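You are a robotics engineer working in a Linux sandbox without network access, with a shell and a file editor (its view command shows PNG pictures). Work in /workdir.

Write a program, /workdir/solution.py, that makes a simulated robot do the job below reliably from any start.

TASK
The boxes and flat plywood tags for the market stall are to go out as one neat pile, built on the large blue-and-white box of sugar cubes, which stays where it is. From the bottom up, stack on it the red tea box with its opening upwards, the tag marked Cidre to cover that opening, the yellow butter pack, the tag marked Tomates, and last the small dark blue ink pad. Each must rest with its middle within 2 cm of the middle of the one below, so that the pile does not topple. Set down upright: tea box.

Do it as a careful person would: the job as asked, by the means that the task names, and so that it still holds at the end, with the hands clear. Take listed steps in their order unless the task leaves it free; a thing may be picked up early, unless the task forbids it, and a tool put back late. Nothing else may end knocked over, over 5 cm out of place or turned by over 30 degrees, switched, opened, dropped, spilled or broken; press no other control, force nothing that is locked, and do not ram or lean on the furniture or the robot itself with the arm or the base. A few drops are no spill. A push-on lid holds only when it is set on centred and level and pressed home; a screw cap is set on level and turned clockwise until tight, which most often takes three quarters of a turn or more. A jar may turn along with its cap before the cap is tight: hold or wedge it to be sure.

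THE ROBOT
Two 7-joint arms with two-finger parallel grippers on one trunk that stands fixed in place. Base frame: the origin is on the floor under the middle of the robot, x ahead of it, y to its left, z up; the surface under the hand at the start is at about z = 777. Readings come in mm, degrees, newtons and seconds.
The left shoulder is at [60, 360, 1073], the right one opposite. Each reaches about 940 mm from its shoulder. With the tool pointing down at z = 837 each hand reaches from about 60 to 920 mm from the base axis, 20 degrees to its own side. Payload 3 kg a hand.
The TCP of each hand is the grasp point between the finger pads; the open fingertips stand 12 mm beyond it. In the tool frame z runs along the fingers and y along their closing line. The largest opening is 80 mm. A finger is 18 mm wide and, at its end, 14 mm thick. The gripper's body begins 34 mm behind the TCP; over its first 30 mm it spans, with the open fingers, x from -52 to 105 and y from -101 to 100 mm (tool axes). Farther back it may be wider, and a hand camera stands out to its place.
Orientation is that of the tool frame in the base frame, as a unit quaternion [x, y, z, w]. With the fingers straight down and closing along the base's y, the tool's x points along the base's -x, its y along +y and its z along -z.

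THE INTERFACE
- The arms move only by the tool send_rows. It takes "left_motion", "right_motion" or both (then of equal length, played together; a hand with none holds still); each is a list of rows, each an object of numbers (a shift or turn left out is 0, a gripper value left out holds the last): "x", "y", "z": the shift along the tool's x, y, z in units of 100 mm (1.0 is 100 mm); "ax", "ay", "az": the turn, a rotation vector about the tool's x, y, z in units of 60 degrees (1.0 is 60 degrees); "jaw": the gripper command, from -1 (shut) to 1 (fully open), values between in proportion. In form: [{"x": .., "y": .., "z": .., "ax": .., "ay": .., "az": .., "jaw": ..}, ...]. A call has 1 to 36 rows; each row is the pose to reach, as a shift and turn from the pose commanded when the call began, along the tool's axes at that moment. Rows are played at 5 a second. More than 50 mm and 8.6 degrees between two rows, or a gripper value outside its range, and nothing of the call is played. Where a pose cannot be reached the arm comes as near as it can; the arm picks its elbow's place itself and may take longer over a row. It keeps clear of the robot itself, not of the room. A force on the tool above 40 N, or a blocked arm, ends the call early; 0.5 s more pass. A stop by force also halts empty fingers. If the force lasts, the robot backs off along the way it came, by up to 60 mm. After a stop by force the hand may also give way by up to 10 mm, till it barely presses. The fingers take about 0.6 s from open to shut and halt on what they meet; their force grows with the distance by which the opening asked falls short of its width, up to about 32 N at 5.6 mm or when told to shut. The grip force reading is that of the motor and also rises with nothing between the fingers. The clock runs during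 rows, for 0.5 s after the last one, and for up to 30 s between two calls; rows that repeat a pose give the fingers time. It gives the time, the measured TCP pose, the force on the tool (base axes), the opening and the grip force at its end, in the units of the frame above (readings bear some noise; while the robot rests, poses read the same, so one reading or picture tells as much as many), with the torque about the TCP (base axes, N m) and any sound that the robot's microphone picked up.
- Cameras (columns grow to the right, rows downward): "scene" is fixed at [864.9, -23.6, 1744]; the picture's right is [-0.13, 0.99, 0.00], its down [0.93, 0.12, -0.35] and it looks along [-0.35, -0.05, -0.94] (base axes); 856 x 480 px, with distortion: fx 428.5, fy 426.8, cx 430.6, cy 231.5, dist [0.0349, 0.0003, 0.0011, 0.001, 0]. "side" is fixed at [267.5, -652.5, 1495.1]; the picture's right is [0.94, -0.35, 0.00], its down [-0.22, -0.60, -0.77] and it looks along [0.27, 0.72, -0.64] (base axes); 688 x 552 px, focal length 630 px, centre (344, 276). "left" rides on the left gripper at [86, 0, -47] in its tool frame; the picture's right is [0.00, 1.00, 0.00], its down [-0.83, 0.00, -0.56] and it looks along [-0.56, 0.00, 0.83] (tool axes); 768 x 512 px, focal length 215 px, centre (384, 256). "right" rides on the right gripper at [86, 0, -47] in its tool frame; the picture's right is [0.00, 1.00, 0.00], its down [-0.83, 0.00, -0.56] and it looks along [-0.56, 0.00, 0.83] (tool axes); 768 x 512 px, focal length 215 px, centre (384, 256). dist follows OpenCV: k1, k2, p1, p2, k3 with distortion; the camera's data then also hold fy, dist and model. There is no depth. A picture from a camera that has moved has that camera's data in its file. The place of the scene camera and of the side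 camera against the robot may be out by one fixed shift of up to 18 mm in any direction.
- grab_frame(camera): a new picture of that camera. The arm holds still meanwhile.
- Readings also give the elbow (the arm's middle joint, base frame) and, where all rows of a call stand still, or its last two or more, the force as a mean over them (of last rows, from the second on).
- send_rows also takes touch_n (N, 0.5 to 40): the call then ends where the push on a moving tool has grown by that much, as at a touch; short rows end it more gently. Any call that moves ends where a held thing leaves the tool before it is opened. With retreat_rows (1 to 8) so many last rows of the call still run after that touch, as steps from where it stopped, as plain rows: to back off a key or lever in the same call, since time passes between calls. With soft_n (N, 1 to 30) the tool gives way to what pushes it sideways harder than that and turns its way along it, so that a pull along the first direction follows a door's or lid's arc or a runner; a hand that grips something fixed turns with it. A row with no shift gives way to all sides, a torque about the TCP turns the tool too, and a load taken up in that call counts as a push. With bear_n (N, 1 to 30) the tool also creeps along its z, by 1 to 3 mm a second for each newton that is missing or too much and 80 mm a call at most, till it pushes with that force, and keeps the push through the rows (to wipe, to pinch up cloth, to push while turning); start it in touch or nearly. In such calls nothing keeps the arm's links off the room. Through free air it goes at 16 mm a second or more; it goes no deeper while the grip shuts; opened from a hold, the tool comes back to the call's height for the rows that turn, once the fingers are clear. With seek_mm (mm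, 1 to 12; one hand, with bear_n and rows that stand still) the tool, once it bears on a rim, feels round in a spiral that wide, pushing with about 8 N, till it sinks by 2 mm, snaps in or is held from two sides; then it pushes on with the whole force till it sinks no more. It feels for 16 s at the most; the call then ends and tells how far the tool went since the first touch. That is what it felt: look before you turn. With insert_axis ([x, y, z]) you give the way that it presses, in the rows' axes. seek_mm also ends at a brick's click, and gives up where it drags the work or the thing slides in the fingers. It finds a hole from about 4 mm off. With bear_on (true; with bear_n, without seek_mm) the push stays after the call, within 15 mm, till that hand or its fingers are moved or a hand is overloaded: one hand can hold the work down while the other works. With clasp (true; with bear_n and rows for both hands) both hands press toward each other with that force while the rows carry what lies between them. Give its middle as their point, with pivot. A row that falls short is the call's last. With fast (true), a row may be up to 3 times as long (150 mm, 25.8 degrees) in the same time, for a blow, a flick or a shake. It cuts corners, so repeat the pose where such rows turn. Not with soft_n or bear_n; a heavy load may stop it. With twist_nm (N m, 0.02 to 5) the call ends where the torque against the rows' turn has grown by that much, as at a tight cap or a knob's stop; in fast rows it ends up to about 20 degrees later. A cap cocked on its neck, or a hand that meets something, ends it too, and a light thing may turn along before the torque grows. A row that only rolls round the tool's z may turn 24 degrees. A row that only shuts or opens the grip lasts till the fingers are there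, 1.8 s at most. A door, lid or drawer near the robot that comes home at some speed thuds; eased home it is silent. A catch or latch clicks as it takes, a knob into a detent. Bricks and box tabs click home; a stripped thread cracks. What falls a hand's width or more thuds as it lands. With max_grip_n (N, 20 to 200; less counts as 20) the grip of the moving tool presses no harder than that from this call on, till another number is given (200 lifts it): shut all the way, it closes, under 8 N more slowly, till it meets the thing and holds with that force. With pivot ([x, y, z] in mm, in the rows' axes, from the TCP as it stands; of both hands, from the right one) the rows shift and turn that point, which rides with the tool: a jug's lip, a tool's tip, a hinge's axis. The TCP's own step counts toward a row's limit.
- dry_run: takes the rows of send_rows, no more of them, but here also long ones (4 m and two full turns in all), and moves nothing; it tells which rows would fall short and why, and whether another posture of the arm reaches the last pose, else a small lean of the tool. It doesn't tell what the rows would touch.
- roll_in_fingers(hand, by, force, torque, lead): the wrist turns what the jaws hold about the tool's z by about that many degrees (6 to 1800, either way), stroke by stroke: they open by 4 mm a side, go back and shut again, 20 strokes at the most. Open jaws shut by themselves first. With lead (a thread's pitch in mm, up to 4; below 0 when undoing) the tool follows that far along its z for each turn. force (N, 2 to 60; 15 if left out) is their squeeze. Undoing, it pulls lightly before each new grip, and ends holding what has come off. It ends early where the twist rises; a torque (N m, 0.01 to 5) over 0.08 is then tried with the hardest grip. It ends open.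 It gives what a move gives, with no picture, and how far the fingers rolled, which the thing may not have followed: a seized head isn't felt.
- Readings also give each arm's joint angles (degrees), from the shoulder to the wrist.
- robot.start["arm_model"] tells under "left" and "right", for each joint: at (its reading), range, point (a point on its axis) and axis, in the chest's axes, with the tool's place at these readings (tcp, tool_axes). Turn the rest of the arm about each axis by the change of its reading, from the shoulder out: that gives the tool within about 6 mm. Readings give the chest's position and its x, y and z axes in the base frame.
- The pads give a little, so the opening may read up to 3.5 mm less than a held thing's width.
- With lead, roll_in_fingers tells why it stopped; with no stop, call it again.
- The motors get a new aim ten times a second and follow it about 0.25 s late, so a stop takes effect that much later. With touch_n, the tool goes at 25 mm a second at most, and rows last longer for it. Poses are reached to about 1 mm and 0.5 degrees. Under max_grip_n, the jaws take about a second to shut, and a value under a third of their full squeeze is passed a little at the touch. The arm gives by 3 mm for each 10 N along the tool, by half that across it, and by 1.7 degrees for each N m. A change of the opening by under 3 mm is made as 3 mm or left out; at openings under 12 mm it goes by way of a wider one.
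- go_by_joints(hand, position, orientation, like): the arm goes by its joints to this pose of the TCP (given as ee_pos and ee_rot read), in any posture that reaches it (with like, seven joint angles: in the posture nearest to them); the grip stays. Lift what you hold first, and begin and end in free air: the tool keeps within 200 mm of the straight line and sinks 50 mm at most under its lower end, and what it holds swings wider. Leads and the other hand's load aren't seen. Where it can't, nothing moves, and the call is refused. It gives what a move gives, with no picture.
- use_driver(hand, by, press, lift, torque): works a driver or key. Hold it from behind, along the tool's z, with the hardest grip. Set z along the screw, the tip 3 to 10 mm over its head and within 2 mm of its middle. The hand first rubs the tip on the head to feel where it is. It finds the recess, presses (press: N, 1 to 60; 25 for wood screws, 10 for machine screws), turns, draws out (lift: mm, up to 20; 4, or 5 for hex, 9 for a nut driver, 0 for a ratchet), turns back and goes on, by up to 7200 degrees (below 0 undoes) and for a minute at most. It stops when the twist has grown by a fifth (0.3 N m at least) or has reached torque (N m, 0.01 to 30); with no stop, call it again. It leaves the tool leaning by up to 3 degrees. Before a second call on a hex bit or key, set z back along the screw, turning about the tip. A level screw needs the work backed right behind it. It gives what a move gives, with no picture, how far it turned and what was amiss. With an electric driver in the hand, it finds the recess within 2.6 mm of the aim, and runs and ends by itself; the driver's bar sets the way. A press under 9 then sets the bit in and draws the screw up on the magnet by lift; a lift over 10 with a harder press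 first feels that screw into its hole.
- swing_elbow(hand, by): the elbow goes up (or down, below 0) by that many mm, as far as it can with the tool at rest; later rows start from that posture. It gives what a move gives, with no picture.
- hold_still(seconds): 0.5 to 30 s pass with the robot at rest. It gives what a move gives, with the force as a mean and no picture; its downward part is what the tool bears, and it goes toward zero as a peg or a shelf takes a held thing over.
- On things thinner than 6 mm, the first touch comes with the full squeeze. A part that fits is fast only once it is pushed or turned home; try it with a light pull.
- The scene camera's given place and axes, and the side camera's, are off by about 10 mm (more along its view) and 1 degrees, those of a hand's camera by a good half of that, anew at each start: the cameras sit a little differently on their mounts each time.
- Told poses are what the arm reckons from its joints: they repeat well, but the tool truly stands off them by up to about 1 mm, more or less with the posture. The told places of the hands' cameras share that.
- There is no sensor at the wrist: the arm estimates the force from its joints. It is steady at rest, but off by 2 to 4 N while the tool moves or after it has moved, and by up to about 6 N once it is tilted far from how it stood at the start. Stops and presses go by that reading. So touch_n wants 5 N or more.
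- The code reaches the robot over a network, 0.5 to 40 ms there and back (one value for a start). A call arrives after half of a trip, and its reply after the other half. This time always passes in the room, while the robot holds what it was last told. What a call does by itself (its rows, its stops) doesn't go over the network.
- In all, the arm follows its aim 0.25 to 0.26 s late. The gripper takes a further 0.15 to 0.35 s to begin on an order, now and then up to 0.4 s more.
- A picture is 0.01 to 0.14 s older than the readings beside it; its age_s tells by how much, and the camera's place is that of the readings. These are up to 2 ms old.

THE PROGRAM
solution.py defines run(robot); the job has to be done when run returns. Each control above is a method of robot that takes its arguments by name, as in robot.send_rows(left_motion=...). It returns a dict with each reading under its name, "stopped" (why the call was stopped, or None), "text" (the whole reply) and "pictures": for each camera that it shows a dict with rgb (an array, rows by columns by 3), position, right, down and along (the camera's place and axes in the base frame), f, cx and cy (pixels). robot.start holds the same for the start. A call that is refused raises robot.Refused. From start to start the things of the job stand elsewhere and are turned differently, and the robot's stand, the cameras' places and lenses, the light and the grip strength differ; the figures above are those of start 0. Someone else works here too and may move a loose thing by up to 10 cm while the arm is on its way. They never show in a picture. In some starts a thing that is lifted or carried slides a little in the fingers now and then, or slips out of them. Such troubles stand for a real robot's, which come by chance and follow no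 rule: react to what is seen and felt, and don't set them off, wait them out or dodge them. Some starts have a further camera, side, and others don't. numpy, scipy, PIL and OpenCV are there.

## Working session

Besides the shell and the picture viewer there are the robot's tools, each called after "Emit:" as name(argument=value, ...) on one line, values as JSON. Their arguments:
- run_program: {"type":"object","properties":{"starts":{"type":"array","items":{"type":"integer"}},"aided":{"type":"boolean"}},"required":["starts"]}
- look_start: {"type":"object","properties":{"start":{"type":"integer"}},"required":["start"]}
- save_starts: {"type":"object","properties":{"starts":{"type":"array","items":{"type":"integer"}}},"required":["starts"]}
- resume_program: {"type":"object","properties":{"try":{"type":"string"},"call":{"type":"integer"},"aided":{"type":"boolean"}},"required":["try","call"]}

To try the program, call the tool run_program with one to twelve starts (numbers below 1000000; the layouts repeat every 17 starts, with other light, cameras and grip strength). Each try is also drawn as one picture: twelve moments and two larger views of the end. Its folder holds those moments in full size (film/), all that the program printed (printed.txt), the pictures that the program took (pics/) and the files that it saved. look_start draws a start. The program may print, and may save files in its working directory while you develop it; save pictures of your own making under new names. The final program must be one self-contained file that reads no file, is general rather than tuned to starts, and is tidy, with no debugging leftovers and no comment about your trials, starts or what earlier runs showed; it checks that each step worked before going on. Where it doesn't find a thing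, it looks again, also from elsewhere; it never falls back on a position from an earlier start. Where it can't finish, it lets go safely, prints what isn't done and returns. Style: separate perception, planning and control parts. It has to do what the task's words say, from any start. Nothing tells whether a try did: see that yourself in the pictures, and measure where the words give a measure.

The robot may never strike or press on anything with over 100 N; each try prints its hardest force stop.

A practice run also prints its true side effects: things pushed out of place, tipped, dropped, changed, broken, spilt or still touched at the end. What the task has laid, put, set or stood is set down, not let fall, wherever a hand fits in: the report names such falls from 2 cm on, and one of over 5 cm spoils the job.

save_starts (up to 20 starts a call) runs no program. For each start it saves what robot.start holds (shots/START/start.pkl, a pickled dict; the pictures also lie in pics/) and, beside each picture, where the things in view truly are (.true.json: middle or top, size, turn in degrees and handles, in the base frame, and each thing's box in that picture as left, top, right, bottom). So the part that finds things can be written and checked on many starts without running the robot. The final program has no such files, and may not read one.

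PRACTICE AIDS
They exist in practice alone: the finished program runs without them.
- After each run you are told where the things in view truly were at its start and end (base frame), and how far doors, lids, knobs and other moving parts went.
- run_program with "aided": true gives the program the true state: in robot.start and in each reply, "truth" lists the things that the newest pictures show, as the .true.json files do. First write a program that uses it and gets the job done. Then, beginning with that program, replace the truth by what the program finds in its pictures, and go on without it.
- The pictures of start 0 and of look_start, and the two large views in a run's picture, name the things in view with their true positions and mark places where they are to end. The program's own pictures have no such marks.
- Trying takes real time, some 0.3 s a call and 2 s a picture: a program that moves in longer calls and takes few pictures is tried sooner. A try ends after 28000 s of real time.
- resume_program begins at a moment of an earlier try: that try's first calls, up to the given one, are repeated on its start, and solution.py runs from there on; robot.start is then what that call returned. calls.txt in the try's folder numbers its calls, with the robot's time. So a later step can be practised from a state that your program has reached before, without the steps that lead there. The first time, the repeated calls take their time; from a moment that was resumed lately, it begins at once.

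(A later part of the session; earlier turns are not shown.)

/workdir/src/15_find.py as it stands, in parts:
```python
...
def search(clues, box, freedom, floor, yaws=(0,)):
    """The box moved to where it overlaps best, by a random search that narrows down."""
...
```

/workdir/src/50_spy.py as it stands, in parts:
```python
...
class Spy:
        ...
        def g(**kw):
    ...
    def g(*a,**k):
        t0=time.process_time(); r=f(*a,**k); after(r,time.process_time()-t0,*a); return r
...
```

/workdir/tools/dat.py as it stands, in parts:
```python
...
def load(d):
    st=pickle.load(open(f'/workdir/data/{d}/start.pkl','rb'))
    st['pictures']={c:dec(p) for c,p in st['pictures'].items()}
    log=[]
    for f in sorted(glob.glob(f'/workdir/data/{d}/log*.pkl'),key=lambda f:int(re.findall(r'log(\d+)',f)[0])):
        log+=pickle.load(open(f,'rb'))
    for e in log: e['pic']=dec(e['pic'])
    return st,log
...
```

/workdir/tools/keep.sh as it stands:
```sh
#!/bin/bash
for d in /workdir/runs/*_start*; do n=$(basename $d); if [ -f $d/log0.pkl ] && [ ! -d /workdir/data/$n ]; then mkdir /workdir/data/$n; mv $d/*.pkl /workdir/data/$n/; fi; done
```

Emit:
run_program(starts=[0,21,24,46], aided=true)

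```text
start 0: the program ran to its end; ended at 161 s after 128 calls; force stops 0; side effects: none; picture: runs/009_start0/film.png
truly, at the start (base frame, mm): tea box middle [855.0, 28.0, 816.0], turned -49.0 degrees; sugar box middle [702.0, -85.0, 804.0], turned -50.0 degrees; plywood crate tag middle [413.0, -27.0, 778.0], turned -49.0 degrees; butter pack middle [741.0, -286.0, 797.0], turned -49.0 degrees; plywood crate tag middle [629.0, 158.0, 778.0], turned -49.0 degrees; ink pad middle [399.0, -109.0, 784.0], turned -49.0 degrees; clothes peg jaw middle [737.0, 171.0, 782.0], turned to -0.0 degrees (shut 0.0, open 17.0); clothes peg middle [746.0, 173.0, 782.0], turned -69.0 degrees; clothes peg jaw middle [742.0, 232.0, 782.0], turned to -0.0 degrees (shut 0.0, open 17.0); clothes peg middle [746.0, 240.0, 782.0], turned -19.0 degrees; clothes peg middle [763.0, 125.0, 782.0], turned 26.0 degrees; clothes peg jaw middle [767.0, 117.0, 782.0], turned to -0.0 degrees (shut 0.0, open 17.0); clothes peg jaw middle [811.0, 214.0, 782.0], turned to -0.0 degrees (shut 0.0, open 17.0); clothes peg middle [817.0, 221.0, 782.0], turned -39.0 degrees; sink light switch middle [738.0, -528.0, 1118.0], turned to -0.0 degrees (shut 0.0, open 50.0); date stamp middle [831.0, -195.0, 813.0], turned -49.0 degrees
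truly, at the end (base frame, mm): tea box middle [701.0, -85.0, 870.0], turned -51.0 degrees; sugar box middle [702.0, -85.0, 804.0], turned -50.0 degrees; plywood crate tag middle [701.0, -86.0, 910.0], turned -50.0 degrees; butter pack middle [700.0, -86.0, 931.0], turned -50.0 degrees; plywood crate tag middle [702.0, -87.0, 953.0], turned -50.0 degrees; ink pad middle [701.0, -87.0, 961.0], turned -50.0 degrees; sink light switch middle [738.0, -528.0, 1118.0], turned to -0.0 degrees (shut 0.0, open 50.0); brown door handle middle [580.0, -697.0, 1048.0], turned to -0.0 degrees (shut 0.0, open 35.0)
truly, parts that move: clothes peg jaw turns from 0 (shut) to 17 (open) degrees: -0 at the start, -0 to -0 on the way, -0 at the end; clothes peg jaw turns from 0 (shut) to 17 (open) degrees: -0 at the start, -0 to -0 on the way, -0 at the end; clothes peg jaw turns from 0 (shut) to 17 (open) degrees: -0 at the start, -0 to -0 on the way, -0 at the end; clothes peg jaw turns from 0 (shut) to 17 (open) degrees: -0 at the start, -0 to -0 on the way, -0 at the end; sink light switch turns from 0 (shut) to 50 (open) degrees: -0 at the start, -0 to -0 on the way, -0 at the end; brown door handle turns from 0 (shut) to 35 (open) degrees: -0 at the start, -0 to -0 on the way, -0 at the end; clothes peg jaw turns from 0 (shut) to 17 (open) degrees: -0 at the start, -0 to -0 on the way, -0 at the end

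start 21: the program ran to its end; ended at 416 s after 281 calls; force stops 0; side effects: none; picture: runs/009_start21/film.png
truly, at the start (base frame, mm): tea box middle [630.0, 1026.0, 825.0], turned 5.0 degrees; sugar box middle [574.0, 597.0, 813.0], turned 106.0 degrees; plywood crate tag middle [344.0, 479.0, 787.0], turned 5.0 degrees; butter pack middle [474.0, 386.0, 806.0], turned 5.0 degrees; plywood crate tag middle [377.0, 652.0, 787.0], turned 5.0 degrees; ink pad middle [346.0, 382.0, 793.0], turned 5.0 degrees; clothes peg middle [341.0, 892.0, 791.0], turned 35.0 degrees; clothes peg jaw middle [345.0, 884.0, 791.0], turned to -0.0 degrees (shut 0.0, open 17.0); clothes peg jaw middle [390.0, 843.0, 791.0], turned to -0.0 degrees (shut 0.0, open 17.0); clothes peg middle [393.0, 851.0, 791.0], turned -15.0 degrees; clothes peg jaw middle [401.0, 928.0, 791.0], turned to -0.0 degrees (shut 0.0, open 17.0); clothes peg middle [399.0, 937.0, 791.0], turned 15.0 degrees; clothes peg middle [443.0, 837.0, 791.0], turned 80.0 degrees
truly, at the end (base frame, mm): tea box middle [575.0, 596.0, 879.0], turned -74.0 degrees; sugar box middle [574.0, 597.0, 813.0], turned 106.0 degrees; plywood crate tag middle [574.0, 596.0, 919.0], turned 105.0 degrees; butter pack middle [574.0, 596.0, 941.0], turned 106.0 degrees; plywood crate tag middle [575.0, 596.0, 962.0], turned -74.0 degrees; ink pad middle [576.0, 595.0, 970.0], turned 106.0 degrees; clothes peg jaw middle [390.0, 843.0, 791.0], turned to -0.0 degrees (shut 0.0, open 17.0); clothes peg middle [393.0, 851.0, 791.0], turned -15.0 degrees; clothes peg jaw middle [345.0, 884.0, 791.0], turned to -0.0 degrees (shut 0.0, open 17.0); clothes peg middle [341.0, 892.0, 791.0], turned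 35.0 degrees; clothes peg middle [443.0, 837.0, 791.0], turned 80.0 degrees; clothes peg jaw middle [452.0, 835.0, 791.0], turned to -0.0 degrees (shut 0.0, open 17.0)
truly, parts that move: clothes peg jaw turns from 0 (shut) to 17 (open) degrees: -0 at the start, -0 to -0 on the way, -0 at the end; clothes peg jaw turns from 0 (shut) to 17 (open) degrees: -0 at the start, -0 to -0 on the way, -0 at the end; clothes peg jaw turns from 0 (shut) to 17 (open) degrees: -0 at the start, -0 to -0 on the way, -0 at the end; sink light switch turns from 0 (shut) to 50 (open) degrees: -0 at the start, -0 to -0 on the way, -0 at the end; clothes peg jaw turns from 0 (shut) to 17 (open) degrees: -0 at the start, -0 to -0 on the way, -0 at the end; brown door handle turns from 0 (shut) to 35 (open) degrees: -0 at the start, -0 to -0 on the way, -0 at the end; clothes peg jaw turns from 0 (shut) to 17 (open) degrees: -0 at the start, -0 to -0 on the way, -0 at the end

start 24: the program ran to its end; ended at 352 s after 296 calls; force stops 0; side effects: cold butter block broken; picture: runs/009_start24/film.png
truly, at the start (base frame, mm): tea box middle [875.0, 115.0, 808.0], turned -40.0 degrees; sugar box middle [714.0, -79.0, 796.0], turned -34.0 degrees; plywood crate tag middle [665.0, 168.0, 770.0], turned -40.0 degrees; butter pack middle [700.0, -253.0, 789.0], turned -40.0 degrees; plywood crate tag middle [552.0, 211.0, 770.0], turned -40.0 degrees; ink pad middle [576.0, -132.0, 776.0], turned -40.0 degrees; brown door handle middle [654.0, -615.0, 1041.0], turned to -0.0 degrees (shut 0.0, open 35.0); clothes peg jaw middle [733.0, 262.0, 774.0], turned to -0.0 degrees (shut 0.0, open 17.0); clothes peg jaw middle [731.0, 323.0, 774.0], turned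 to -0.0 degrees (shut 0.0, open 17.0); clothes peg middle [742.0, 266.0, 774.0], turned -60.0 degrees; clothes peg middle [733.0, 332.0, 774.0], turned -10.0 degrees; ashtray middle [780.0, -369.0, 813.0], turned -40.0 degrees; clothes peg middle [767.0, 221.0, 774.0], turned 35.0 degrees; clothes peg jaw middle [772.0, 213.0, 774.0], turned to -0.0 degrees (shut 0.0, open 17.0); clothes peg jaw middle [801.0, 316.0, 774.0], turned to -0.0 degrees (shut 0.0, open 17.0); clothes peg middle [806.0, 323.0, 774.0], turned -30.0 degrees
truly, at the end (base frame, mm): tea box middle [716.0, -80.0, 862.0], turned -34.0 degrees; sugar box middle [714.0, -79.0, 796.0], turned -34.0 degrees; plywood crate tag middle [714.0, -78.0, 902.0], turned -33.0 degrees; butter pack middle [710.0, -77.0, 924.0], turned -33.0 degrees; plywood crate tag middle [713.0, -77.0, 945.0], turned -32.0 degrees; ink pad middle [713.0, -77.0, 954.0], turned -32.0 degrees; brown door handle middle [654.0, -615.0, 1041.0], turned to -0.0 degrees (shut 0.0, open 35.0)
truly, parts that move: brown door handle turns from 0 (shut) to 35 (open) degrees: -0 at the start, -0 to -0 on the way, -0 at the end; clothes peg jaw turns from 0 (shut) to 17 (open) degrees: -0 at the start, -0 to -0 on the way, -0 at the end; clothes peg jaw turns from 0 (shut) to 17 (open) degrees: -0 at the start, -0 to -0 on the way, -0 at the end; clothes peg jaw turns from 0 (shut) to 17 (open) degrees: -0 at the start, -0 to -0 on the way, -0 at the end; clothes peg jaw turns from 0 (shut) to 17 (open) degrees: -0 at the start, -0 to -0 on the way, -0 at the end; clothes peg jaw turns from 0 (shut) to 17 (open) degrees: -0 at the start, -0 to -0 on the way, -0 at the end; brown door turns from 0 (shut) to 92 (open) degrees: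 0 at the start, 0 to 0 on the way, 0 at the end

start 46: the program ran to its end; ended at 240 s after 185 calls; force stops 0; side effects: none; picture: runs/009_start46/film.png
truly, at the start (base frame, mm): tea box middle [574.0, 822.0, 827.0], turned 6.0 degrees; sugar box middle [537.0, 370.0, 815.0], turned -7.0 degrees; plywood crate tag middle [271.0, 221.0, 789.0], turned 6.0 degrees; butter pack middle [574.0, 233.0, 808.0], turned 6.0 degrees; plywood crate tag middle [334.0, 493.0, 789.0], turned 6.0 degrees; ink pad middle [246.0, 299.0, 795.0], turned 6.0 degrees; clothes peg jaw middle [370.0, 631.0, 793.0], turned to -0.0 degrees (shut 0.0, open 17.0); clothes peg middle [361.0, 633.0, 793.0], turned 80.0 degrees; clothes peg jaw middle [308.0, 639.0, 793.0], turned to -0.0 degrees (shut 0.0, open 17.0); clothes peg middle [311.0, 648.0, 793.0], turned -15.0 degrees; clothes peg jaw middle [262.0, 679.0, 793.0], turned to -0.0 degrees (shut 0.0, open 17.0); clothes peg jaw middle [317.0, 725.0, 793.0], turned to -0.0 degrees (shut 0.0, open 17.0); clothes peg middle [258.0, 687.0, 793.0], turned 36.0 degrees; clothes peg middle [315.0, 734.0, 793.0], turned 15.0 degrees; date stamp middle [660.0, 500.0, 824.0], turned 6.0 degrees
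truly, at the end (base frame, mm): tea box middle [536.0, 371.0, 881.0], turned -7.0 degrees; sugar box middle [537.0, 370.0, 815.0], turned -7.0 degrees; plywood crate tag middle [534.0, 372.0, 921.0], turned -6.0 degrees; butter pack middle [534.0, 370.0, 943.0], turned -6.0 degrees; plywood crate tag middle [535.0, 370.0, 964.0], turned -5.0 degrees; ink pad middle [534.0, 369.0, 972.0], turned -5.0 degrees; clothes peg middle [258.0, 687.0, 793.0], turned 36.0 degrees; clothes peg jaw middle [262.0, 679.0, 793.0], turned to -0.0 degrees (shut 0.0, open 17.0); clothes peg middle [315.0, 734.0, 793.0], turned 15.0 degrees; clothes peg middle [311.0, 648.0, 793.0], turned -15.0 degrees; clothes peg jaw middle [317.0, 725.0, 793.0], turned to -0.0 degrees (shut 0.0, open 17.0); clothes peg jaw middle [308.0, 639.0, 793.0], turned to -0.0 degrees (shut 0.0, open 17.0); clothes peg middle [361.0, 633.0, 793.0], turned 80.0 degrees; clothes peg jaw middle [370.0, 631.0, 793.0], turned to -0.0 degrees (shut 0.0, open 17.0)
truly, parts that move: clothes peg jaw turns from 0 (shut) to 17 (open) degrees: -0 at the start, -0 to -0 on the way, -0 at the end; clothes peg jaw turns from 0 (shut) to 17 (open) degrees: -0 at the start, -0 to -0 on the way, -0 at the end; clothes peg jaw turns from 0 (shut) to 17 (open) degrees: -0 at the start, -0 to -0 on the way, -0 at the end; clothes peg jaw turns from 0 (shut) to 17 (open) degrees: -0 at the start, -0 to -0 on the way, -0 at the end; sink light switch turns from 0 (shut) to 50 (open) degrees: -0 at the start, -0 to -0 on the way, -0 at the end; brown door handle turns from 0 (shut) to 35 (open) degrees: -0 at the start, -0 to -0 on the way, -0 at the end; clothes peg jaw turns from 0 (shut) to 17 (open) degrees: -0 at the start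, -0 to -0 on the way, -0 at the end
```

```bash
cd /workdir && tools/keep.sh; grep -v '^   #' runs/009_start24/printed.txt | cut -c1-170 | grep -v '^ *$'
```

```text
  COUNTER 10 views 768.8 [769.0] 4.4s
  FIND #32 sugar box 10 views sup 0.77 ov 0.61 merit 1.20 at [715. -79. 795.] yaw 146 tilt 0 err [ 0.6  0.8 -0.8] 0.3 ttilt 0 [167. 110.  53.] 1.6s
  FIND #32 tea box 10 views sup 0.84 ov 0.76 merit 1.37 at [876. 116. 808.] yaw 140 tilt 0 err [-0.3  1.6 -0.2] -0.1 ttilt 0 [139.  66.  78.] 0.4s
  FIND #32 butter pack 10 views sup 0.93 ov 0.77 merit 1.48 at [ 702. -254.  788.] yaw 140 tilt 0 err [ 2.   0.2 -0.7] 0.1 ttilt 0 [99. 61. 39.] 0.3s
  FIND #32 ink pad 10 views sup 0.87 ov 0.87 merit 1.48 at [ 576. -132.  776.] yaw 140 tilt 0 err [ 0.1 -0.5 -0.2] -0.0 ttilt 0 [89. 60. 14.] 0.3s
  FIND #32 tag Cidre 10 views sup 0.98 ov 0.68 merit 1.46 at [551. 212. 770.] yaw 140 tilt 0 err [-1.8  0.4 -0.1] -0.1 ttilt 0 [99. 69.  3.] 0.9s
  FIND #32 tag Cidre 10 views sup 0.98 ov 0.65 merit 1.43 at [663. 170. 770.] yaw 140 tilt 0 err [-2.4  0.5 -0.2] -0.1 ttilt 0 [98. 68.  3.] 1.6s
  LETTER 4.349697248752237 [551. 212. 770.]
  LETTER 2.6143376363782647 [663. 170. 770.]
PLAN #34 ink pad REMOVE left cost 2.7 grip [21. -0. 15.] [-40.  16.] [-40.  16.] by [-25. -50.   0.] 74 2.8s
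  TRACK #36 ink pad 1 sup 0.91 ov 0.73 merit 1.42 gap 0.5 0.1 at [ 576. -133.  776.] yaw 140 tilt 0 err [ 0.5 -0.3 -0.2] 0.1 ttilt 0
  TRACK #39 ink pad 1 sup 0.51 ov 0.83 merit 1.09 gap 28.2 0.1 at [ 555. -114.  776.] yaw 140 tilt 0 err [-27.6  -0.2  -0.2] -0.0 ttilt 0 BIGERR
Setback with the ink pad: the ink pad does not show where it should be
  TRACK #55 sugar box 5 sup 0.77 ov 0.63 merit 1.21 gap 0.4 0.2 at [715. -78. 795.] yaw 146 tilt 0 err [ 0.5  1.1 -0.8] 0.2 ttilt 0
  TRACK #55 butter pack 5 sup 0.95 ov 0.75 merit 1.48 gap 0.9 0.1 at [ 702. -253.  788.] yaw 140 tilt 0 err [ 1.8  1.1 -0.7] 0.2 ttilt 0
  TRACK #55 ink pad 5 sup 0.90 ov 0.89 merit 1.52 gap 0.7 0.0 at [ 576. -132.  776.] yaw 140 tilt 0 err [-0.   0.2 -0.2] 0.1 ttilt 0
PLAN #57 ink pad REMOVE right cost 2.8 grip [21.  0. 15.] [-40.  16.] [-40.  16.] by [-25. -50.   0.] 74 2.6s
  TRACK #59 ink pad 1 sup 0.94 ov 0.77 merit 1.48 gap 0.7 0.1 at [ 576. -133.  776.] yaw 140 tilt 0 err [ 0.6 -0.3 -0.2] -0.1 ttilt 0
  TRACK #62 ink pad 1 sup 0.68 ov 0.42 merit 0.97 gap 2.5 0.2 at [ 578. -134.  776.] yaw 140 tilt 0 err [ 3.  -0.7 -0.2] -0.2 ttilt 0
Setback with the ink pad: stopped in row 3 (right hand): the held thing left the tool; the commanded pose is now the measured one
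  TRACK #82 sugar box 5 sup 0.80 ov 0.64 merit 1.25 gap 1.4 0.1 at [716. -78. 795.] yaw 146 tilt 0 err [ 1.1  2.5 -0.8] 0.1 ttilt 0
  TRACK #82 butter pack 5 sup 0.93 ov 0.72 merit 1.44 gap 0.9 0.2 at [ 701. -253.  788.] yaw 140 tilt 0 err [ 1.2  0.5 -0.7] -0.0 ttilt 0
  FIND #82 ink pad 5 views sup 0.94 ov 0.88 merit 1.56 at [ 577. -132.  776.] yaw 140 tilt 0 err [ 0.1  0.1 -0.2] 0.1 ttilt 0 [89. 60. 14.] 0.2s
PLAN #84 tea box STACK left cost 4.0 grip [22. -0. 17.] [-40.  16.] [-34.  16.] by [-160. -194.   53.] 80 2.9s
  TRACK #86 tea box 1 sup 0.86 ov 0.84 merit 1.45 gap 0.8 1.0 at [875. 116. 808.] yaw 141 tilt 0 err [-0.7  0.9 -0.2] 1.0 ttilt 0
  TRACK #89 tea box 1 sup 0.85 ov 0.87 merit 1.46 gap 1.1 0.8 at [876. 115. 808.] yaw 140 tilt 0 err [ 0.4  0.7 -0.2] 0.1 ttilt 0
  TRACK #92 tea box held sup 0.95 ov 0.87 merit 1.56 gap 1.9 0.7 at [876. 115. 849.] yaw 141 tilt 1 err [ 1.2  0.7 -1.8] 0.8 ttilt 0
Setback with the tea box: stopped in row 8 (left hand): the held thing left the tool; the commanded pose is now the measured one
  TRACK #111 sugar box 5 sup 0.78 ov 0.63 merit 1.22 gap 2.3 0.4 at [714. -79. 795.] yaw 146 tilt 0 err [ 0.1  0.4 -0.8] 0.5 ttilt 0
  TRACK #111 ink pad 5 sup 0.96 ov 0.90 merit 1.59 gap 0.4 0.3 at [ 577. -132.  776.] yaw 140 tilt 0 err [ 0.1 -0.3 -0.2] 0.4 ttilt 0
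  TRACK #111 tag Cidre 5 sup 0.95 ov 0.62 merit 1.39 gap 0.3 0.0 at [663. 170. 770.] yaw 140 tilt 0 err [-2.6  0.2 -0.2] -0.1 ttilt 0
  FIND #111 tea box 5 views sup 0.89 ov 0.73 merit 1.40 at [786.   9. 808.] yaw 146 tilt 0 err [-0.6  1.2 -0.2] 0.4 ttilt 0 [139.  66.  78.] 0.2s
PLAN #112 tea box STACK left cost 3.8 grip [ 0.  0. 33.] [-34.  16.] [-34.  16.] by [-72. -88.  53.] 80 2.8s
  TRACK #114 tea box 1 sup 0.90 ov 0.67 merit 1.37 gap 1.0 0.5 at [785.  10. 808.] yaw 147 tilt 0 err [-1.6  0.9 -0.2] 0.9 ttilt 0
  TRACK #117 tea box 1 sup 0.70 ov 0.87 merit 1.31 gap 2.2 0.7 at [786.   8. 808.] yaw 146 tilt 0 err [-0.  -0.6 -0.2] 0.3 ttilt 0
Setback with the tea box: the fingers shut to 57 mm
  TRACK #135 tea box 5 sup 0.91 ov 0.64 merit 1.36 gap 1.8 0.7 at [786.   9. 808.] yaw 147 tilt 0 err [-0.6  1.1 -0.2] 1.0 ttilt 0
  TRACK #135 sugar box 5 sup 0.67 ov 0.62 merit 1.10 gap 0.6 0.4 at [714. -79. 795.] yaw 146 tilt 0 err [ 0.1 -0.2 -0.8] 0.1 ttilt 0
  TRACK #135 tag Cidre 5 sup 0.97 ov 0.63 merit 1.41 gap 0.4 0.0 at [663. 169. 770.] yaw 140 tilt 0 err [-2.5 -0.2 -0.2] -0.1 ttilt 0
PLAN #137 ink pad REMOVE left cost 2.8 grip [21. -0. 15.] [-40.  16.] [-40.  16.] by [-50. -25.   0.] 74 2.7s
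  TRACK #139 ink pad 1 sup 0.91 ov 0.75 merit 1.43 gap 0.6 0.1 at [ 577. -133.  776.] yaw 140 tilt 0 err [ 0.7 -0.3 -0.2] 0.3 ttilt 0
  TRACK #142 ink pad 1 sup 0.77 ov 0.31 merit 0.98 gap 3.6 0.2 at [ 580. -135.  776.] yaw 140 tilt 0 err [ 4.3 -0.1 -0.2] 0.1 ttilt 0
  TRACK #145 ink pad held sup 0.71 ov 0.24 merit 0.88 gap 1.9 0.4 at [ 579. -134.  808.] yaw 140 tilt 0 err [ 2.5 -0.4 -0.3] 0.2 ttilt 0
  TRACK #147 ink pad held sup 0.74 ov 0.27 merit 0.93 gap 0.7 0.3 at [ 525. -157.  804.] yaw 140 tilt 0 err [ 3.1  0.2 -0.3] 0.1 ttilt 0
  LOWER early -0.2
  TRACK #153 ink pad 1 sup 1.00 ov 0.75 merit 1.53 gap 4.9 0.0 at [ 523. -154.  776.] yaw 140 tilt 0 err [ 0.2 -0.  -0.5] 0.4 ttilt 0
PLAN #154 tea box STACK left cost 3.7 grip [11. -0. 33.] [-33.   8.] [-34.   8.] by [-72. -89.  53.] 80 0.4s
  TRACK #156 tea box 1 sup 0.92 ov 0.61 merit 1.35 gap 0.8 0.4 at [786.  10. 808.] yaw 147 tilt 0 err [-1.1  1.8 -0.2] 1.4 ttilt 0
  TRACK #159 tea box 1 sup 0.76 ov 0.90 merit 1.39 gap 2.2 0.8 at [788.   9. 808.] yaw 148 tilt 0 err [ 1.   2.3 -0.2] 2.2 ttilt 0
Setback with the tea box: the fingers shut to 57 mm
  TRACK #178 tea box 5 sup 0.89 ov 0.64 merit 1.34 gap 1.8 1.0 at [787.  10. 808.] yaw 147 tilt 0 err [-1.   0.6 -0.2] 0.2 ttilt 0
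  TRACK #178 sugar box 5 sup 0.67 ov 0.64 merit 1.12 gap 0.1 0.0 at [714. -79. 795.] yaw 146 tilt 0 err [ 0.2 -0.2 -0.8] 0.1 ttilt 0
  TRACK #178 tag Cidre 5 sup 0.98 ov 0.63 merit 1.43 gap 0.2 0.0 at [663. 170. 770.] yaw 140 tilt 0 err [-2.7 -0.  -0.2] -0.1 ttilt 0
PLAN #179 tea box STACK left cost 3.6 grip [11. -0. 33.] [-33.  16.] [-34.  16.] by [-73. -89.  53.] 80 0.4s
  TRACK #181 tea box 1 sup 0.90 ov 0.78 merit 1.45 gap 0.7 0.3 at [787.  11. 808.] yaw 148 tilt 0 err [-1.3  1.2 -0.2] 0.5 ttilt 0
  TRACK #184 tea box 1 sup 0.73 ov 0.82 merit 1.30 gap 1.6 0.8 at [787.   9. 808.] yaw 148 tilt 0 err [ 0.1  0.6 -0.2] 1.3 ttilt 0
Setback with the tea box: the fingers shut to 57 mm
  TRACK #202 tea box 5 sup 0.90 ov 0.64 merit 1.35 gap 1.3 1.2 at [787.  11. 808.] yaw 147 tilt 0 err [-0.5  0.5 -0.2] 0.2 ttilt 0
  TRACK #202 sugar box 5 sup 0.67 ov 0.64 merit 1.12 gap 0.2 0.1 at [714. -79. 795.] yaw 146 tilt 0 err [ 0.2 -0.1 -0.8] 0.1 ttilt 0
  TRACK #202 tag Cidre 5 sup 0.97 ov 0.63 merit 1.41 gap 0.2 0.1 at [663. 170. 770.] yaw 140 tilt 0 err [-2.5 -0.  -0.2] -0.2 ttilt 0
PLAN #203 tea box STACK left cost 3.5 grip [11. -0. 17.] [-33.   8.] [-34.   8.] by [-73. -90.  53.] 80 0.5s
  TRACK #205 tea box 1 sup 0.90 ov 0.75 merit 1.42 gap 0.7 0.1 at [787.  11. 808.] yaw 147 tilt 0 err [-1.   0.9 -0.2] 0.3 ttilt 0
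  TRACK #208 tea box 1 sup 0.76 ov 0.89 merit 1.38 gap 4.1 3.1 at [786.   7. 808.] yaw 144 tilt 0 err [ 0.7 -2.8 -0.2] -2.8 ttilt 0
  TRACK #211 tea box held sup 0.93 ov 0.88 merit 1.54 gap 3.9 1.1 at [789.  10. 846.] yaw 147 tilt 1 err [ 1.5 -0.2 -3.9] 0.2 ttilt 0
  TRACK #213 tea box held sup 0.91 ov 0.83 merit 1.49 gap 7.7 5.5 at [715. -79. 891.] yaw 146 tilt 5 err [ 1.4 -0.4 -4.2] 0.1 ttilt 4
  BELOW sugar box sup 0.68 ov 0.98 merit 1.36 gap 5.2 0.0 at [718. -82. 795.] yaw 146 tilt 0 err [ 5.4  0.  -0.8] 0.1 ttilt 0
  LOWER early -9.8
  TRACK #219 tea box 1 sup 0.87 ov 0.71 merit 1.37 gap 2.2 0.9 at [716. -78. 861.] yaw 147 tilt 0 err [-0.9  1.3 -1.5] 1.0 ttilt 0
PLAN #220 tag Cidre STACK left cost 1.4 grip [ 8.  0. 12.] [-40.   6.] [-33.   6.] by [  53. -248.  131.] 80 0.1s
  TRACK #222 tag Cidre 1 sup 1.00 ov 0.70 merit 1.49 gap 2.2 0.1 at [664. 168. 770.] yaw 140 tilt 0 err [-0.4 -0.7 -0.2] -0.1 ttilt 0
  TRACK #228 tag Cidre 1 sup 0.83 ov 0.69 merit 1.31 gap 1.4 0.7 at [666. 167. 770.] yaw 141 tilt 0 err [ 1.  -0.4 -0.2] 0.6 ttilt 0
  TRACK #231 tag Cidre held sup 0.93 ov 0.64 merit 1.37 gap 2.2 0.2 at [664. 168. 800.] yaw 140 tilt 0 err [-0.3 -0.1  1.2] 0.1 ttilt 0
  TRACK #233 tag Cidre held sup 1.00 ov 0.61 merit 1.43 gap 2.5 0.5 at [714. -78. 925.] yaw 147 tilt 0 err [-0.8  0.8  0.4] -0.0 ttilt 1
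  BELOW tea box sup 0.87 ov 0.74 merit 1.39 gap 0.7 0.4 at [716. -79. 861.] yaw 147 tilt 0 err [-0.7  0.7 -1.5] 0.6 ttilt 0
  LOWER early -0.9
  TRACK #239 tag Cidre 1 sup 0.59 ov 0.60 merit 1.01 gap 1.6 0.1 at [715. -77. 900.] yaw 147 tilt 0 err [ 0.8  1.5 -2.4] -0.1 ttilt 0
PLAN #241 butter pack STACK right cost 0.6 grip [ 0.  0. 12.] [-40.   0.] [-33.   0.] by [ 14. 176. 133.] 75 0.2s
  TRACK #243 butter pack 1 sup 0.87 ov 0.73 merit 1.38 gap 0.4 0.2 at [ 701. -253.  788.] yaw 140 tilt 0 err [ 0.9  0.2 -0.7] 0.2 ttilt 0
  TRACK #246 butter pack 1 sup 0.86 ov 0.83 merit 1.45 gap 0.5 0.2 at [ 701. -254.  788.] yaw 140 tilt 0 err [ 1.4  0.2 -0.7] -0.0 ttilt 0
  TRACK #249 butter pack held sup 0.82 ov 0.84 merit 1.41 gap 5.1 3.8 at [ 704. -256.  827.] yaw 140 tilt 4 err [ 4.4 -0.3 -4.4] 0.2 ttilt 0
  TRACK #251 butter pack held sup 0.75 ov 0.80 merit 1.30 gap 0.4 0.1 at [715. -78. 962.] yaw 147 tilt 4 err [ 4.5 -0.1 -4.6] -0.1 ttilt 0
  BELOW tag Cidre sup 0.87 ov 0.62 merit 1.30 gap 3.1 0.0 at [713. -80. 900.] yaw 147 tilt 0 err [ 0.4 -1.6 -2.4] -0.1 ttilt 0
  LOWER early -5.1
  TRACK #257 butter pack 1 sup 0.70 ov 0.79 merit 1.25 gap 2.2 0.7 at [713. -77. 916.] yaw 148 tilt 0 err [ 2.2  1.2 -8.1] 0.6 ttilt 0 BIGERR
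PLAN #259 tag Tomates STACK right cost 0.3 grip [ 0.  0. 11.] [-40.   0.] [-32.   0.] by [ 162. -290.  167.] 80 0.1s
  TRACK #261 tag Tomates 1 sup 1.00 ov 0.72 merit 1.50 gap 1.7 0.2 at [551. 211. 770.] yaw 140 tilt 0 err [-0.4 -0.5 -0.1] -0.3 ttilt 0
  TRACK #266 tag Tomates 1 sup 0.99 ov 0.71 merit 1.48 gap 0.3 0.2 at [551. 211. 770.] yaw 140 tilt 0 err [-0.6 -0.4 -0.1] -0.1 ttilt 0
  TRACK #269 tag Tomates held sup 0.95 ov 0.68 merit 1.43 gap 1.1 0.4 at [551. 211. 799.] yaw 140 tilt 0 err [-0.5  0.6  0. ] -0.2 ttilt 0
  TRACK #271 tag Tomates held sup 0.98 ov 0.68 merit 1.45 gap 0.7 0.2 at [712. -76. 963.] yaw 148 tilt 0 err [-0.3  0.2 -0.1] -0.1 ttilt 0
  BELOW butter pack sup 1.00 ov 0.95 merit 1.67 gap 0.7 0.0 at [713. -78. 916.] yaw 148 tilt 0 err [ 2.8  0.8 -8.1] 0.6 ttilt 0 BIGERR
  LOWER early 7.1
  TRACK #277 tag Tomates 1 sup 0.95 ov 0.67 merit 1.42 gap 0.7 0.4 at [713. -77. 944.] yaw 148 tilt 0 err [ 0.5 -0.2 -1.5] 0.1 ttilt 0
PLAN #279 ink pad STACK right cost 0.1 grip [0. 0. 9.] [-40.   0.] [-32.   0.] by [190.  77. 177.] 74 0.1s
  TRACK #281 ink pad 1 sup 0.96 ov 0.89 merit 1.58 gap 0.6 0.0 at [ 523. -154.  776.] yaw 140 tilt 0 err [-0.3 -0.1 -0.5] 0.5 ttilt 0
  TRACK #284 ink pad 1 sup 0.87 ov 0.72 merit 1.37 gap 1.5 0.1 at [ 524. -155.  776.] yaw 140 tilt 0 err [ 1.1 -0.5 -0.5] 0.3 ttilt 0
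  TRACK #287 ink pad held sup 0.87 ov 0.71 merit 1.36 gap 1.3 0.3 at [ 525. -156.  808.] yaw 140 tilt 0 err [ 1.7  0.5 -1.4] 0.3 ttilt 0
  TRACK #289 ink pad held sup 0.90 ov 0.76 merit 1.43 gap 1.1 0.7 at [714. -77. 979.] yaw 148 tilt 1 err [ 1.2 -0.5 -1.5] -0.1 ttilt 0
  BELOW tag Tomates sup 1.00 ov 0.61 merit 1.43 gap 1.0 0.3 at [713. -78. 944.] yaw 148 tilt 0 err [ 0.5 -1.2 -1.5] -0.2 ttilt 0
  LOWER early 0.5
  TRACK #295 ink pad 1 sup 0.91 ov 0.95 merit 1.58 gap 0.8 0.3 at [713. -77. 953.] yaw 148 tilt 0 err [-0.1 -0.2 -1.1] -0.2 ttilt 0
The pile stands.
```

```bash
cd /workdir && awk '/#241 /,/#296 /' runs/009_start24/printed.txt | grep '^   #' | cut -c1-150; ls runs/009_start24; grep -h -A0 'butter' runs/009_start24/*.txt | grep -v 'TRACK\|PLAN\|FIND\|BELOW' | head -5 | cut -c1-300; python3 - <<'E'
import pickle
st=pickle.load(open('/workdir/data/009_start24/start.pkl','rb'))
print([t for t in st['truth'] if 'butter' in t['name']])
E
```

```text
   #242 t=283.6 r n=12 [700.9, -254.0, 865.8] F=[-1.5, 1.8, 1.4] w=74.9  
   #244 t=284.4 r n=1 [700.3, -255.0, 854.9] F=[-0.8, 1.6, 1.3] w=74.9  
   #245 t=287.2 r n=11 [701.1, -253.5, 800.9] F=[0.9, 2.1, 2.7] w=74.9  
   #247 t=289.2 r n=2 [700.9, -253.5, 801.1] F=[-0.9, 2.4, 3.6] w=56.0  crack
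   #248 t=290.4 r n=3 [701.4, -253.7, 843.2] F=[-0.8, 2.4, -2.3] w=55.9  
   #250 t=293.2 r n=10 [711.8, -75.8, 979.1] F=[-0.2, 2.6, -1.8] w=55.9  
   #252 t=294.1 r n=1 [710.9, -76.4, 979.6] F=[0.3, 2.6, -2.3] w=55.9  
   #253 t=296.3 r n=8 [710.8, -76.8, 949.6] F=[-0.7, 1.7, -0.9] w=55.9  
   #254 t=299.7 r n=19 [710.8, -77.0, 935.7] F=[0.7, 3.6, -0.3] w=55.9 stopped in row 15 (right hand): the force on the tool changed by as mu 
   #255 t=300.9 r n=2 [710.8, -77.0, 935.8] F=[0.7, 3.6, 2.1] w=74.9  
   #256 t=302.4 r n=4 [710.5, -76.9, 1001.3] F=[1.1, 1.6, 1.0] w=74.9  
   #258 t=304.2 l n=5 [362.8, 535.1, 1131.8] F=[1.2, -0.2, 0.2] w=80.0  
   #260 t=307.2 r n=11 [550.0, 212.7, 847.1] F=[-0.3, 2.9, 0.4] w=80.0  
   #262 t=308.0 r n=1 [550.5, 210.7, 838.2] F=[0.6, 2.2, 1.7] w=80.0  
   #263 t=310.8 r n=11 [551.5, 210.4, 787.6] F=[-0.9, 2.1, 2.2] w=80.0  
   #264 t=312.9 r n=9 [551.8, 210.8, 781.4] F=[-0.1, 3.1, 2.6] w=80.0 stopped in row 8 (right hand): the force on the tool changed by as muc 
   #265 t=313.7 r n=1 [552.0, 210.8, 782.4] F=[-0.4, 2.7, 1.6] w=80.0  
   #267 t=315.6 r n=2 [551.1, 211.2, 782.4] F=[0.0, 3.3, 0.6] w=69.0  
   #268 t=316.6 r n=2 [551.4, 210.6, 809.7] F=[-0.1, 2.0, -0.9] w=69.0  
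   #270 t=320.0 r n=14 [711.9, -75.7, 974.4] F=[-0.2, 3.0, 1.0] w=69.0  
   #272 t=320.9 r n=1 [712.8, -77.3, 974.6] F=[-0.6, 4.3, 1.4] w=69.0  
   #273 t=322.4 r n=5 [713.0, -77.3, 957.6] F=[0.6, 3.3, 3.1] w=69.0  
   #274 t=323.8 r n=16 [712.8, -77.5, 956.3] F=[-0.1, 2.9, 4.2] w=69.0 stopped in row 4 (right hand): the force on the tool changed by as muc 
   #275 t=325.0 r n=2 [712.7, -77.5, 956.3] F=[0.1, 3.1, 3.1] w=80.0  
   #276 t=326.3 r n=4 [713.0, -77.3, 1021.6] F=[-0.2, 3.6, 1.2] w=80.0  
   #278 t=328.2 l n=5 [409.6, 359.2, 1131.7] F=[-1.4, 0.2, 0.0] w=80.0  
   #280 t=330.4 r n=8 [522.4, -153.8, 849.5] F=[0.3, 3.5, 1.6] w=74.0  
   #282 t=331.3 r n=1 [522.6, -153.6, 839.8] F=[-1.1, 1.5, 2.2] w=74.0  
   #283 t=334.2 r n=12 [522.7, -154.1, 784.9] F=[-0.6, 2.0, 2.1] w=74.0  
   #285 t=336.2 r n=2 [522.6, -154.1, 784.9] F=[-0.6, 1.8, 2.0] w=59.5  
   #286 t=337.5 r n=3 [522.6, -154.1, 817.5] F=[-0.1, 2.7, -2.1] w=59.5  
   #288 t=340.6 r n=12 [712.7, -76.5, 989.4] F=[-0.9, 1.1, 0.9] w=59.5  
   #290 t=341.4 r n=1 [712.3, -76.9, 989.3] F=[-0.5, 0.9, 0.8] w=59.5  
   #291 t=343.0 r n=5 [712.1, -76.8, 970.3] F=[1.1, 2.1, 3.2] w=59.5  
   #292 t=345.6 r n=16 [712.2, -77.1, 962.4] F=[0.8, 1.5, 4.1] w=59.5 stopped in row 10 (right hand): the force on the tool changed by as mu 
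   #293 t=347.1 r n=2 [712.2, -77.1, 962.3] F=[0.7, 1.5, 3.2] w=73.6  
   #294 t=348.5 r n=4 [712.5, -77.2, 1027.2] F=[0.3, 3.1, -0.6] w=73.6  
   #296 t=351.5 r n=12 [410.4, -361.0, 1132.2] F=[1.6, 2.5, -1.0] w=73.6  
calls.txt
film
film.png
pics
printed.txt
solution.py
--
--
--
--
--
[{'name': 'butter pack', 'centre': [700.0, -253.0, 789.0], 'size': [100.0, 62.0, 40.0], 'yaw': -40.0, 'tilt': 0, 'foot_top_z': [769.0, 809.0]}]
```

```bash
cd /workdir && for s in 0 21 46; do echo == $s; grep  'PLAN\|Setback\|BIGERR\|MOVED\|LOWER\|dry\|CRASH' runs/009_start$s/printed.txt | cut -c1-170 ; done
```

```text
== 0
PLAN #34 tea box STACK left cost 4.0 grip [33.  0. 17.] [-48.  16.] [-50.  16.] by [-153. -116.   54.] 80 1.4s
  LOWER early -0.4
PLAN #52 tag Cidre STACK right cost 0.5 grip [ 8.  0. 11.] [-49.   0.] [-50.   0.] by [290. -58. 131.] 80 0.1s
  LOWER early -2.8
PLAN #72 butter pack STACK right cost 0.3 grip [ 0.  0. -1.] [-49.  -8.] [-50.  -8.] by [-41. 199. 131.] 75 0.1s
  LOWER early 1.4
PLAN #90 tag Tomates STACK right cost 0.6 grip [ 0.  0. 12.] [-48.   0.] [-50.   0.] by [  72. -246.  172.] 80 0.1s
  LOWER early 1.5
PLAN #111 ink pad STACK right cost 0.2 grip [0. 0. 9.] [-49.   0.] [-50.   0.] by [302.  23. 177.] 72 0.1s
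  LOWER early 0.9
== 21
  dry right hand would fall short: row 26 (row 26: the arm would meet the other arm; short by 24.0 mm and 3.0 degrees; no clear posture reaches the last pose from here; i
  dry right hand would fall short: row 25, 26, 27, 28, 29 (row 25: the arm would meet the other arm; short by 15.0 mm and 0.0 degrees; no clear posture reaches the last p
  dry right hand would fall short: row 25, 26, 27, 28, 29 (row 25: the arm would meet the other arm; short by 9.0 mm and 1.0 degrees; no clear posture reaches the last po
  dry right hand would fall short: row 5, 6 (row 5: the arm would meet the other arm; short by 5.0 mm and 4.0 degrees; no clear posture reaches the last pose from here; i
  FIND #56 tea box 16 views sup 0.10 ov 0.15 merit 0.21 at [787. 703. 824.] yaw 43 tilt 0 err [ 128.7 -335.3   -0.9] 38.3 ttilt 0 BIGERR [140.  66.  78.] 1.4s
  FIND #88 tea box 26 views sup 0.01 ov 0.24 merit 0.18 at [850. 236. 824.] yaw 104 tilt 0 err [ 150.7 -806.5   -1.1] -80.9 ttilt 0 BIGERR [140.  66.  78.] 3.2s
  FIND #120 tea box 36 views sup 0.09 ov 0.13 merit 0.18 at [781. 708. 824.] yaw 52 tilt 0 err [ 122.5 -330.3   -1.2] 46.8 ttilt 0 BIGERR [139.  66.  77.] 2.8s
NO PLAN
  FIND #136 tea box 5 views sup 0.33 ov 0.50 merit 0.69 at [334. 876. 848.] yaw 111 tilt 22 err [-308.  -123.5   22.9] -74.3 ttilt 0 BIGERR [140.  66.  78.] 0.7s
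  FIND #152 tea box 10 views sup 0.79 ov 0.62 merit 1.22 at [ 632. 1036.  823.] yaw 6 tilt 0 err [ 3.1  9.6 -2.1] 1.4 ttilt 0 BIGERR [138.  66.  75.] 1.9s
PLAN #154 tea box REMOVE left cost 5.0 grip [-44.  -0.  25.] [ 6. 32.] [ 6. 32.] by [ -75. -125.    0.] 80 0.8s
Setback with the tea box: the tea box does not show where it should be
PLAN #173 tea box REMOVE left cost 4.5 grip [-33.   0.  25.] [ 5. 32.] [ 5. 32.] by [ -50. -125.    0.] 80 0.6s
  LOWER early -9.5
PLAN #190 tea box STACK left cost 4.2 grip [ 0.  0. 14.] [6. 0.] [-74.   0.] by [  -2. -306.   53.] 80 0.4s
  LOWER early -0.4
PLAN #207 tag Cidre STACK left cost 1.9 grip [-8. -0. 12.] [ 4. -6.] [106.  -6.] by [232. 118. 127.] 80 0.1s
  LOWER early 1.1
PLAN #227 butter pack STACK left cost 0.3 grip [ 0.  0. -2.] [5. 0.] [106.   0.] by [101. 209. 132.] 73 0.1s
  LOWER early 1.8
PLAN #244 tag Tomates STACK left cost 0.3 grip [ 0.  0. 11.] [4. 0.] [-74.   0.] by [198. -55. 172.] 80 0.1s
  LOWER early 1.7
PLAN #264 ink pad STACK left cost 1.3 grip [ 7. -0. 11.] [  4. -16.] [106. -16.] by [229. 215. 177.] 72 0.1s
  LOWER early 0.5
== 46
PLAN #34 tag Cidre PUSH right cost 4.9 grip [-64.  -0.  12.] [6. 0.] [6. 0.] by [119.  12.   0.] 24 3.2s
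PLAN #47 butter pack REMOVE left cost 2.2 grip [ 0.  0. 12.] [6. 0.] [6. 0.] by [-25. 325.   0.] 73 2.3s
  LOWER early -0.4
PLAN #65 ink pad REMOVE right cost 3.7 grip [ 0.  0. 11.] [  5. -16.] [  5. -16.] by [100.  25.   0.] 73 1.2s
  !! MOVED ink pad [246.0, 299.0, 795.0] -> [315.0, 302.0, 795.0] check/reach_for/attempt/run
  TRACK #70 ink pad 1 sup 0.28 ov 0.16 merit 0.40 gap 3.7 0.7 at [244. 297. 795.] yaw 5 tilt 0 err [-70.7   0.9   0.2] -0.1 ttilt 0 BIGERR
Setback with the ink pad: the ink pad does not show where it should be
  dry right hand would fall short: row 7, 8, 9, 10 (row 7: the arm would meet the other arm; short by 6.0 mm and 2.0 degrees; no clear posture reaches the last pose from 
  dry right hand would fall short: row 4, 5, 6, 7, 8 (row 4: the arm would meet the other arm; short by 10.0 mm and 1.0 degrees; no clear posture reaches the last pose fr
  dry right hand would fall short: row 6 (row 6: the arm would meet the other arm; short by 5.0 mm and 3.0 degrees; no clear posture reaches the last pose from here)
  dry right hand would fall short: row 5, 6 (row 5: the arm would meet the other arm; short by 16.0 mm and 15.0 degrees; no clear posture reaches the last pose from here;
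PLAN #96 tea box STACK left cost 4.0 grip [ 0.  0. 15.] [5. 0.] [-7.  0.] by [ -38. -455.   54.] 80 0.4s
  LOWER early -0.1
PLAN #113 tag Cidre STACK left cost 0.3 grip [ 0.  0. 11.] [5. 0.] [-7.  0.] by [146. 140. 130.] 80 0.1s
  LOWER early -2.5
PLAN #132 butter pack STACK left cost 0.0 grip [ 0.  0. -2.] [6. 0.] [-6.  0.] by [ -15. -189.  131.] 73 0.1s
  LOWER early 2.8
PLAN #149 tag Tomates STACK left cost 1.8 grip [ 8.  0. 12.] [ 5. -6.] [-5. -6.] by [ 203. -123.  171.] 80 0.1s
  LOWER early 1.8
PLAN #168 ink pad STACK left cost 1.8 grip [ 7.  0. 12.] [  5. -24.] [ -5. -24.] by [219.  67. 176.] 73 0.1s
  LOWER early 2.0
```

```bash
cd /workdir && python3 - <<'E'
import glob,re
for f in sorted(glob.glob('runs/*/printed.txt')):
    L=open(f).read().splitlines(); cur=None; out=[]
    for l in L:
        if l.startswith('PLAN'): cur=l; done=False
        m=re.search(r' w=([\d.]+)(?: g=([\d.-]+))?(.*)',l)
        if m and cur and ('butter' in cur or 'tea' in cur) and 'PUSH' not in cur and not done and 40<float(m[1])<67:
            done=True; g=re.search(r'grip (\[.*?\] \[.*?\])',cur); out.append(('B' if 'butter' in cur else 'T')+' %s w=%s g=%s %s'%(re.sub(r'[. ]+',' ',g[1]) if g else '',m[1],m[2],'CRACK' if 'crack' in m[3] else ''))
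    print(f[5:-12],' | '.join(out))
E
sed -n '245,249p' runs/009_start24/calls.txt | cut -c1-400
```

```text
002_start0 
003_start2 
004_start0 T [-34 -0 21 ] [-49 16 ] w=64.1 g=17.7  | B [0 0 0 ] [-49 0 ] w=60.2 g=18.1 
004_start1 T [-45 0 21 ] [-5 8 ] w=64.2 g=17.3  | B [0 0 2 ] [ -5 -16 ] w=59.8 g=17.9 
004_start16 T [-45 0 22 ] [-38 24 ] w=63.8 g=19.9  | B [-16 0 2 ] [-38 16 ] w=58.9 g=17.3 
004_start6 T [-34 -0 21 ] [-42 16 ] w=64.1 g=16.3  | B [-8 0 2 ] [-43 8 ] w=60.1 g=17.3 
005_start14 
005_start31 
006_start16 
007_start20 
007_start22 T [-22 0 28 ] [-46 32 ] w=59.7 g=17.1  | T [-22 0 28 ] [-46 32 ] w=59.7 g=17.5  | T [-22 0 28 ] [-46 32 ] w=59.7 g=17.0  | T [-22 0 28 ] [-46 32 ] w=59.7 g=16.9  | T [-22 0 28 ] [-46 32 ] w=59.7 g=18.0  | T [-22 0 28 ] [-46 32 ] w=59.7 g=17.6  | T [-22 0 28 ] [-46 32 ] w=59.7 g=16.9  | T [-22 0 28 ] [-46 32 ] w=59.7 g=17.7  | T [-22 0 28 ] [-46 32 ] w=59.7 g=16.9  | T [-22 0 28 ] [-46 32 ] w=59.7 g=16.8  | T [-22 0 28 ] [-46 32 ] w=59.7 g=17.4  | T [-22 0 28 ] [-46 32 ] w=59.7 g=17.1  | T [-22 0 28 ] [-46 32 ] w=59.7 g=17.2  | T [-22 0 28 ] [-46 32 ] w=59.7 g=16.9  | T [-34 0 28 ] [-47 32 ] w=59.7 g=17.0 
007_start23 B [-24 -0 8 ] [-42 8 ] w=59.6 g=17.3  | T [-22 -0 22 ] [-42 24 ] w=64.0 g=17.4  | B [-8 -0 2 ] [-42 8 ] w=59.4 g=17.9 
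007_start29 B [ 0 0 12 ] [6 0 ] w=60.3 g=17.2 
008_start21 
008_start24 T [-22 0 21 ] [-40 16 ] w=62.1 g=19.5  | B [0 0 8 ] [-40 -8 ] w=56.3 g=19.8 
008_start25 T [-11 -0 27 ] [-45 8 ] w=59.5 g=18.5  | T [-22 -0 20 ] [-30 0 ] w=64.3 g=18.7  | B [0 0 0 ] [-45 0 ] w=59.8 g=18.9 
008_start26 B [16 0 12 ] [-4 0 ] w=59.7 g=20.3  | T [ 0 0 20 ] [-4 0 ] w=64.0 g=19.7  | B [0 0 0 ] [-4 0 ] w=59.7 g=20.3 
008_start27 T [ 0 0 25 ] [-3 0 ] w=59.4 g=18.6  | B [0 0 0 ] [-3 0 ] w=59.9 g=16.7 
008_start28 T [ 0 0 21 ] [-5 8 ] w=63.7 g=18.6  | B [-8 0 8 ] [-5 8 ] w=59.8 g=19.6 
008_start30 T [ 0 0 20 ] [-1 0 ] w=64.4 g=19.0  | B [0 0 0 ] [-1 0 ] w=60.1 g=19.3 
008_start37 T [ 0 0 21 ] [-47 8 ] w=64.0 g=20.3  | B [0 0 0 ] [-47 0 ] w=59.8 g=20.4 
008_start39 T [-22 0 28 ] [-46 32 ] w=59.8 g=21.1  | T [ 0 0 20 ] [-46 0 ] w=64.1 g=19.8  | B [0 0 0 ] [-46 0 ] w=59.4 g=19.9 
008_start46 B [ 0 0 12 ] [6 0 ] w=59.6 g=17.1  | T [ 0 0 19 ] [6 0 ] w=64.4 g=18.7  | T [ 0 0 19 ] [3 0 ] w=64.4 g=18.2  | T [ 0 0 19 ] [3 0 ] w=64.4 g=18.5  | B [0 0 0 ] [6 0 ] w=59.6 g=17.2 
009_start0 T [33 0 17 ] [-48 16 ] w=64.4 g=None  | B [ 0 0 -1 ] [-49 -8 ] w=60.2 g=None 
009_start21 T [-33 0 25 ] [ 5 32 ] w=64.1 g=None  | T [ 0 0 14 ] [6 0 ] w=64.4 g=None  | B [ 0 0 -2 ] [5 0 ] w=60.0 g=None 
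009_start24 T [22 -0 17 ] [-40 16 ] w=62.3 g=None  | T [ 0 0 33 ] [-34 16 ] w=56.8 g=None  | T [11 -0 33 ] [-33 8 ] w=56.7 g=None  | T [11 -0 33 ] [-33 16 ] w=56.6 g=None  | T [11 -0 17 ] [-33 8 ] w=60.6 g=None  | B [ 0 0 12 ] [-40 0 ] w=56.0 g=None CRACK
009_start46 B [ 0 0 12 ] [6 0 ] w=59.6 g=None  | T [ 0 0 15 ] [5 0 ] w=64.4 g=None  | B [ 0 0 -2 ] [6 0 ] w=59.6 g=None 
245 287.2 s send_rows
246 287.2 s grab_frame
247 289.2 s send_rows
248 290.4 s send_rows
249 290.4 s grab_frame
```

```bash
cd /workdir && cat > solution.py <<'E'
def run(robot):
    side='right'
    def go(*ws,z=0):
        o=robot.send_rows(**{side+'_motion':[{'jaw':w/40-1,'z':z*(i+1)/len(ws)} for i,w in enumerate(ws)]})
        print(ws[0],ws[-1],len(ws),'t',o['time_s'],'w',o[side+'_grip_width'],'g',o[side+'_grip_force'],o[side+'_wrist_force'],o['stopped'] or '',o.get('heard') or '')
        return o
    go(70,70); go(66,66); go(66,66); go(65,65); go(64.5,64.5)
    for w in (65,64,63,62.5,62,61.5,61,60.5,60,59.5,59):
        o=go(w+4.5,w+4.5,w,w); go(w,w)
        if o[side+'_grip_force']>16: break
    for w in (62,61,60.5): go(w+4.5,w+4.5,w,w)
    go(w,w,w,z=-.3); go(w,w,w,w,w)
E
```

```text
(no output)
```

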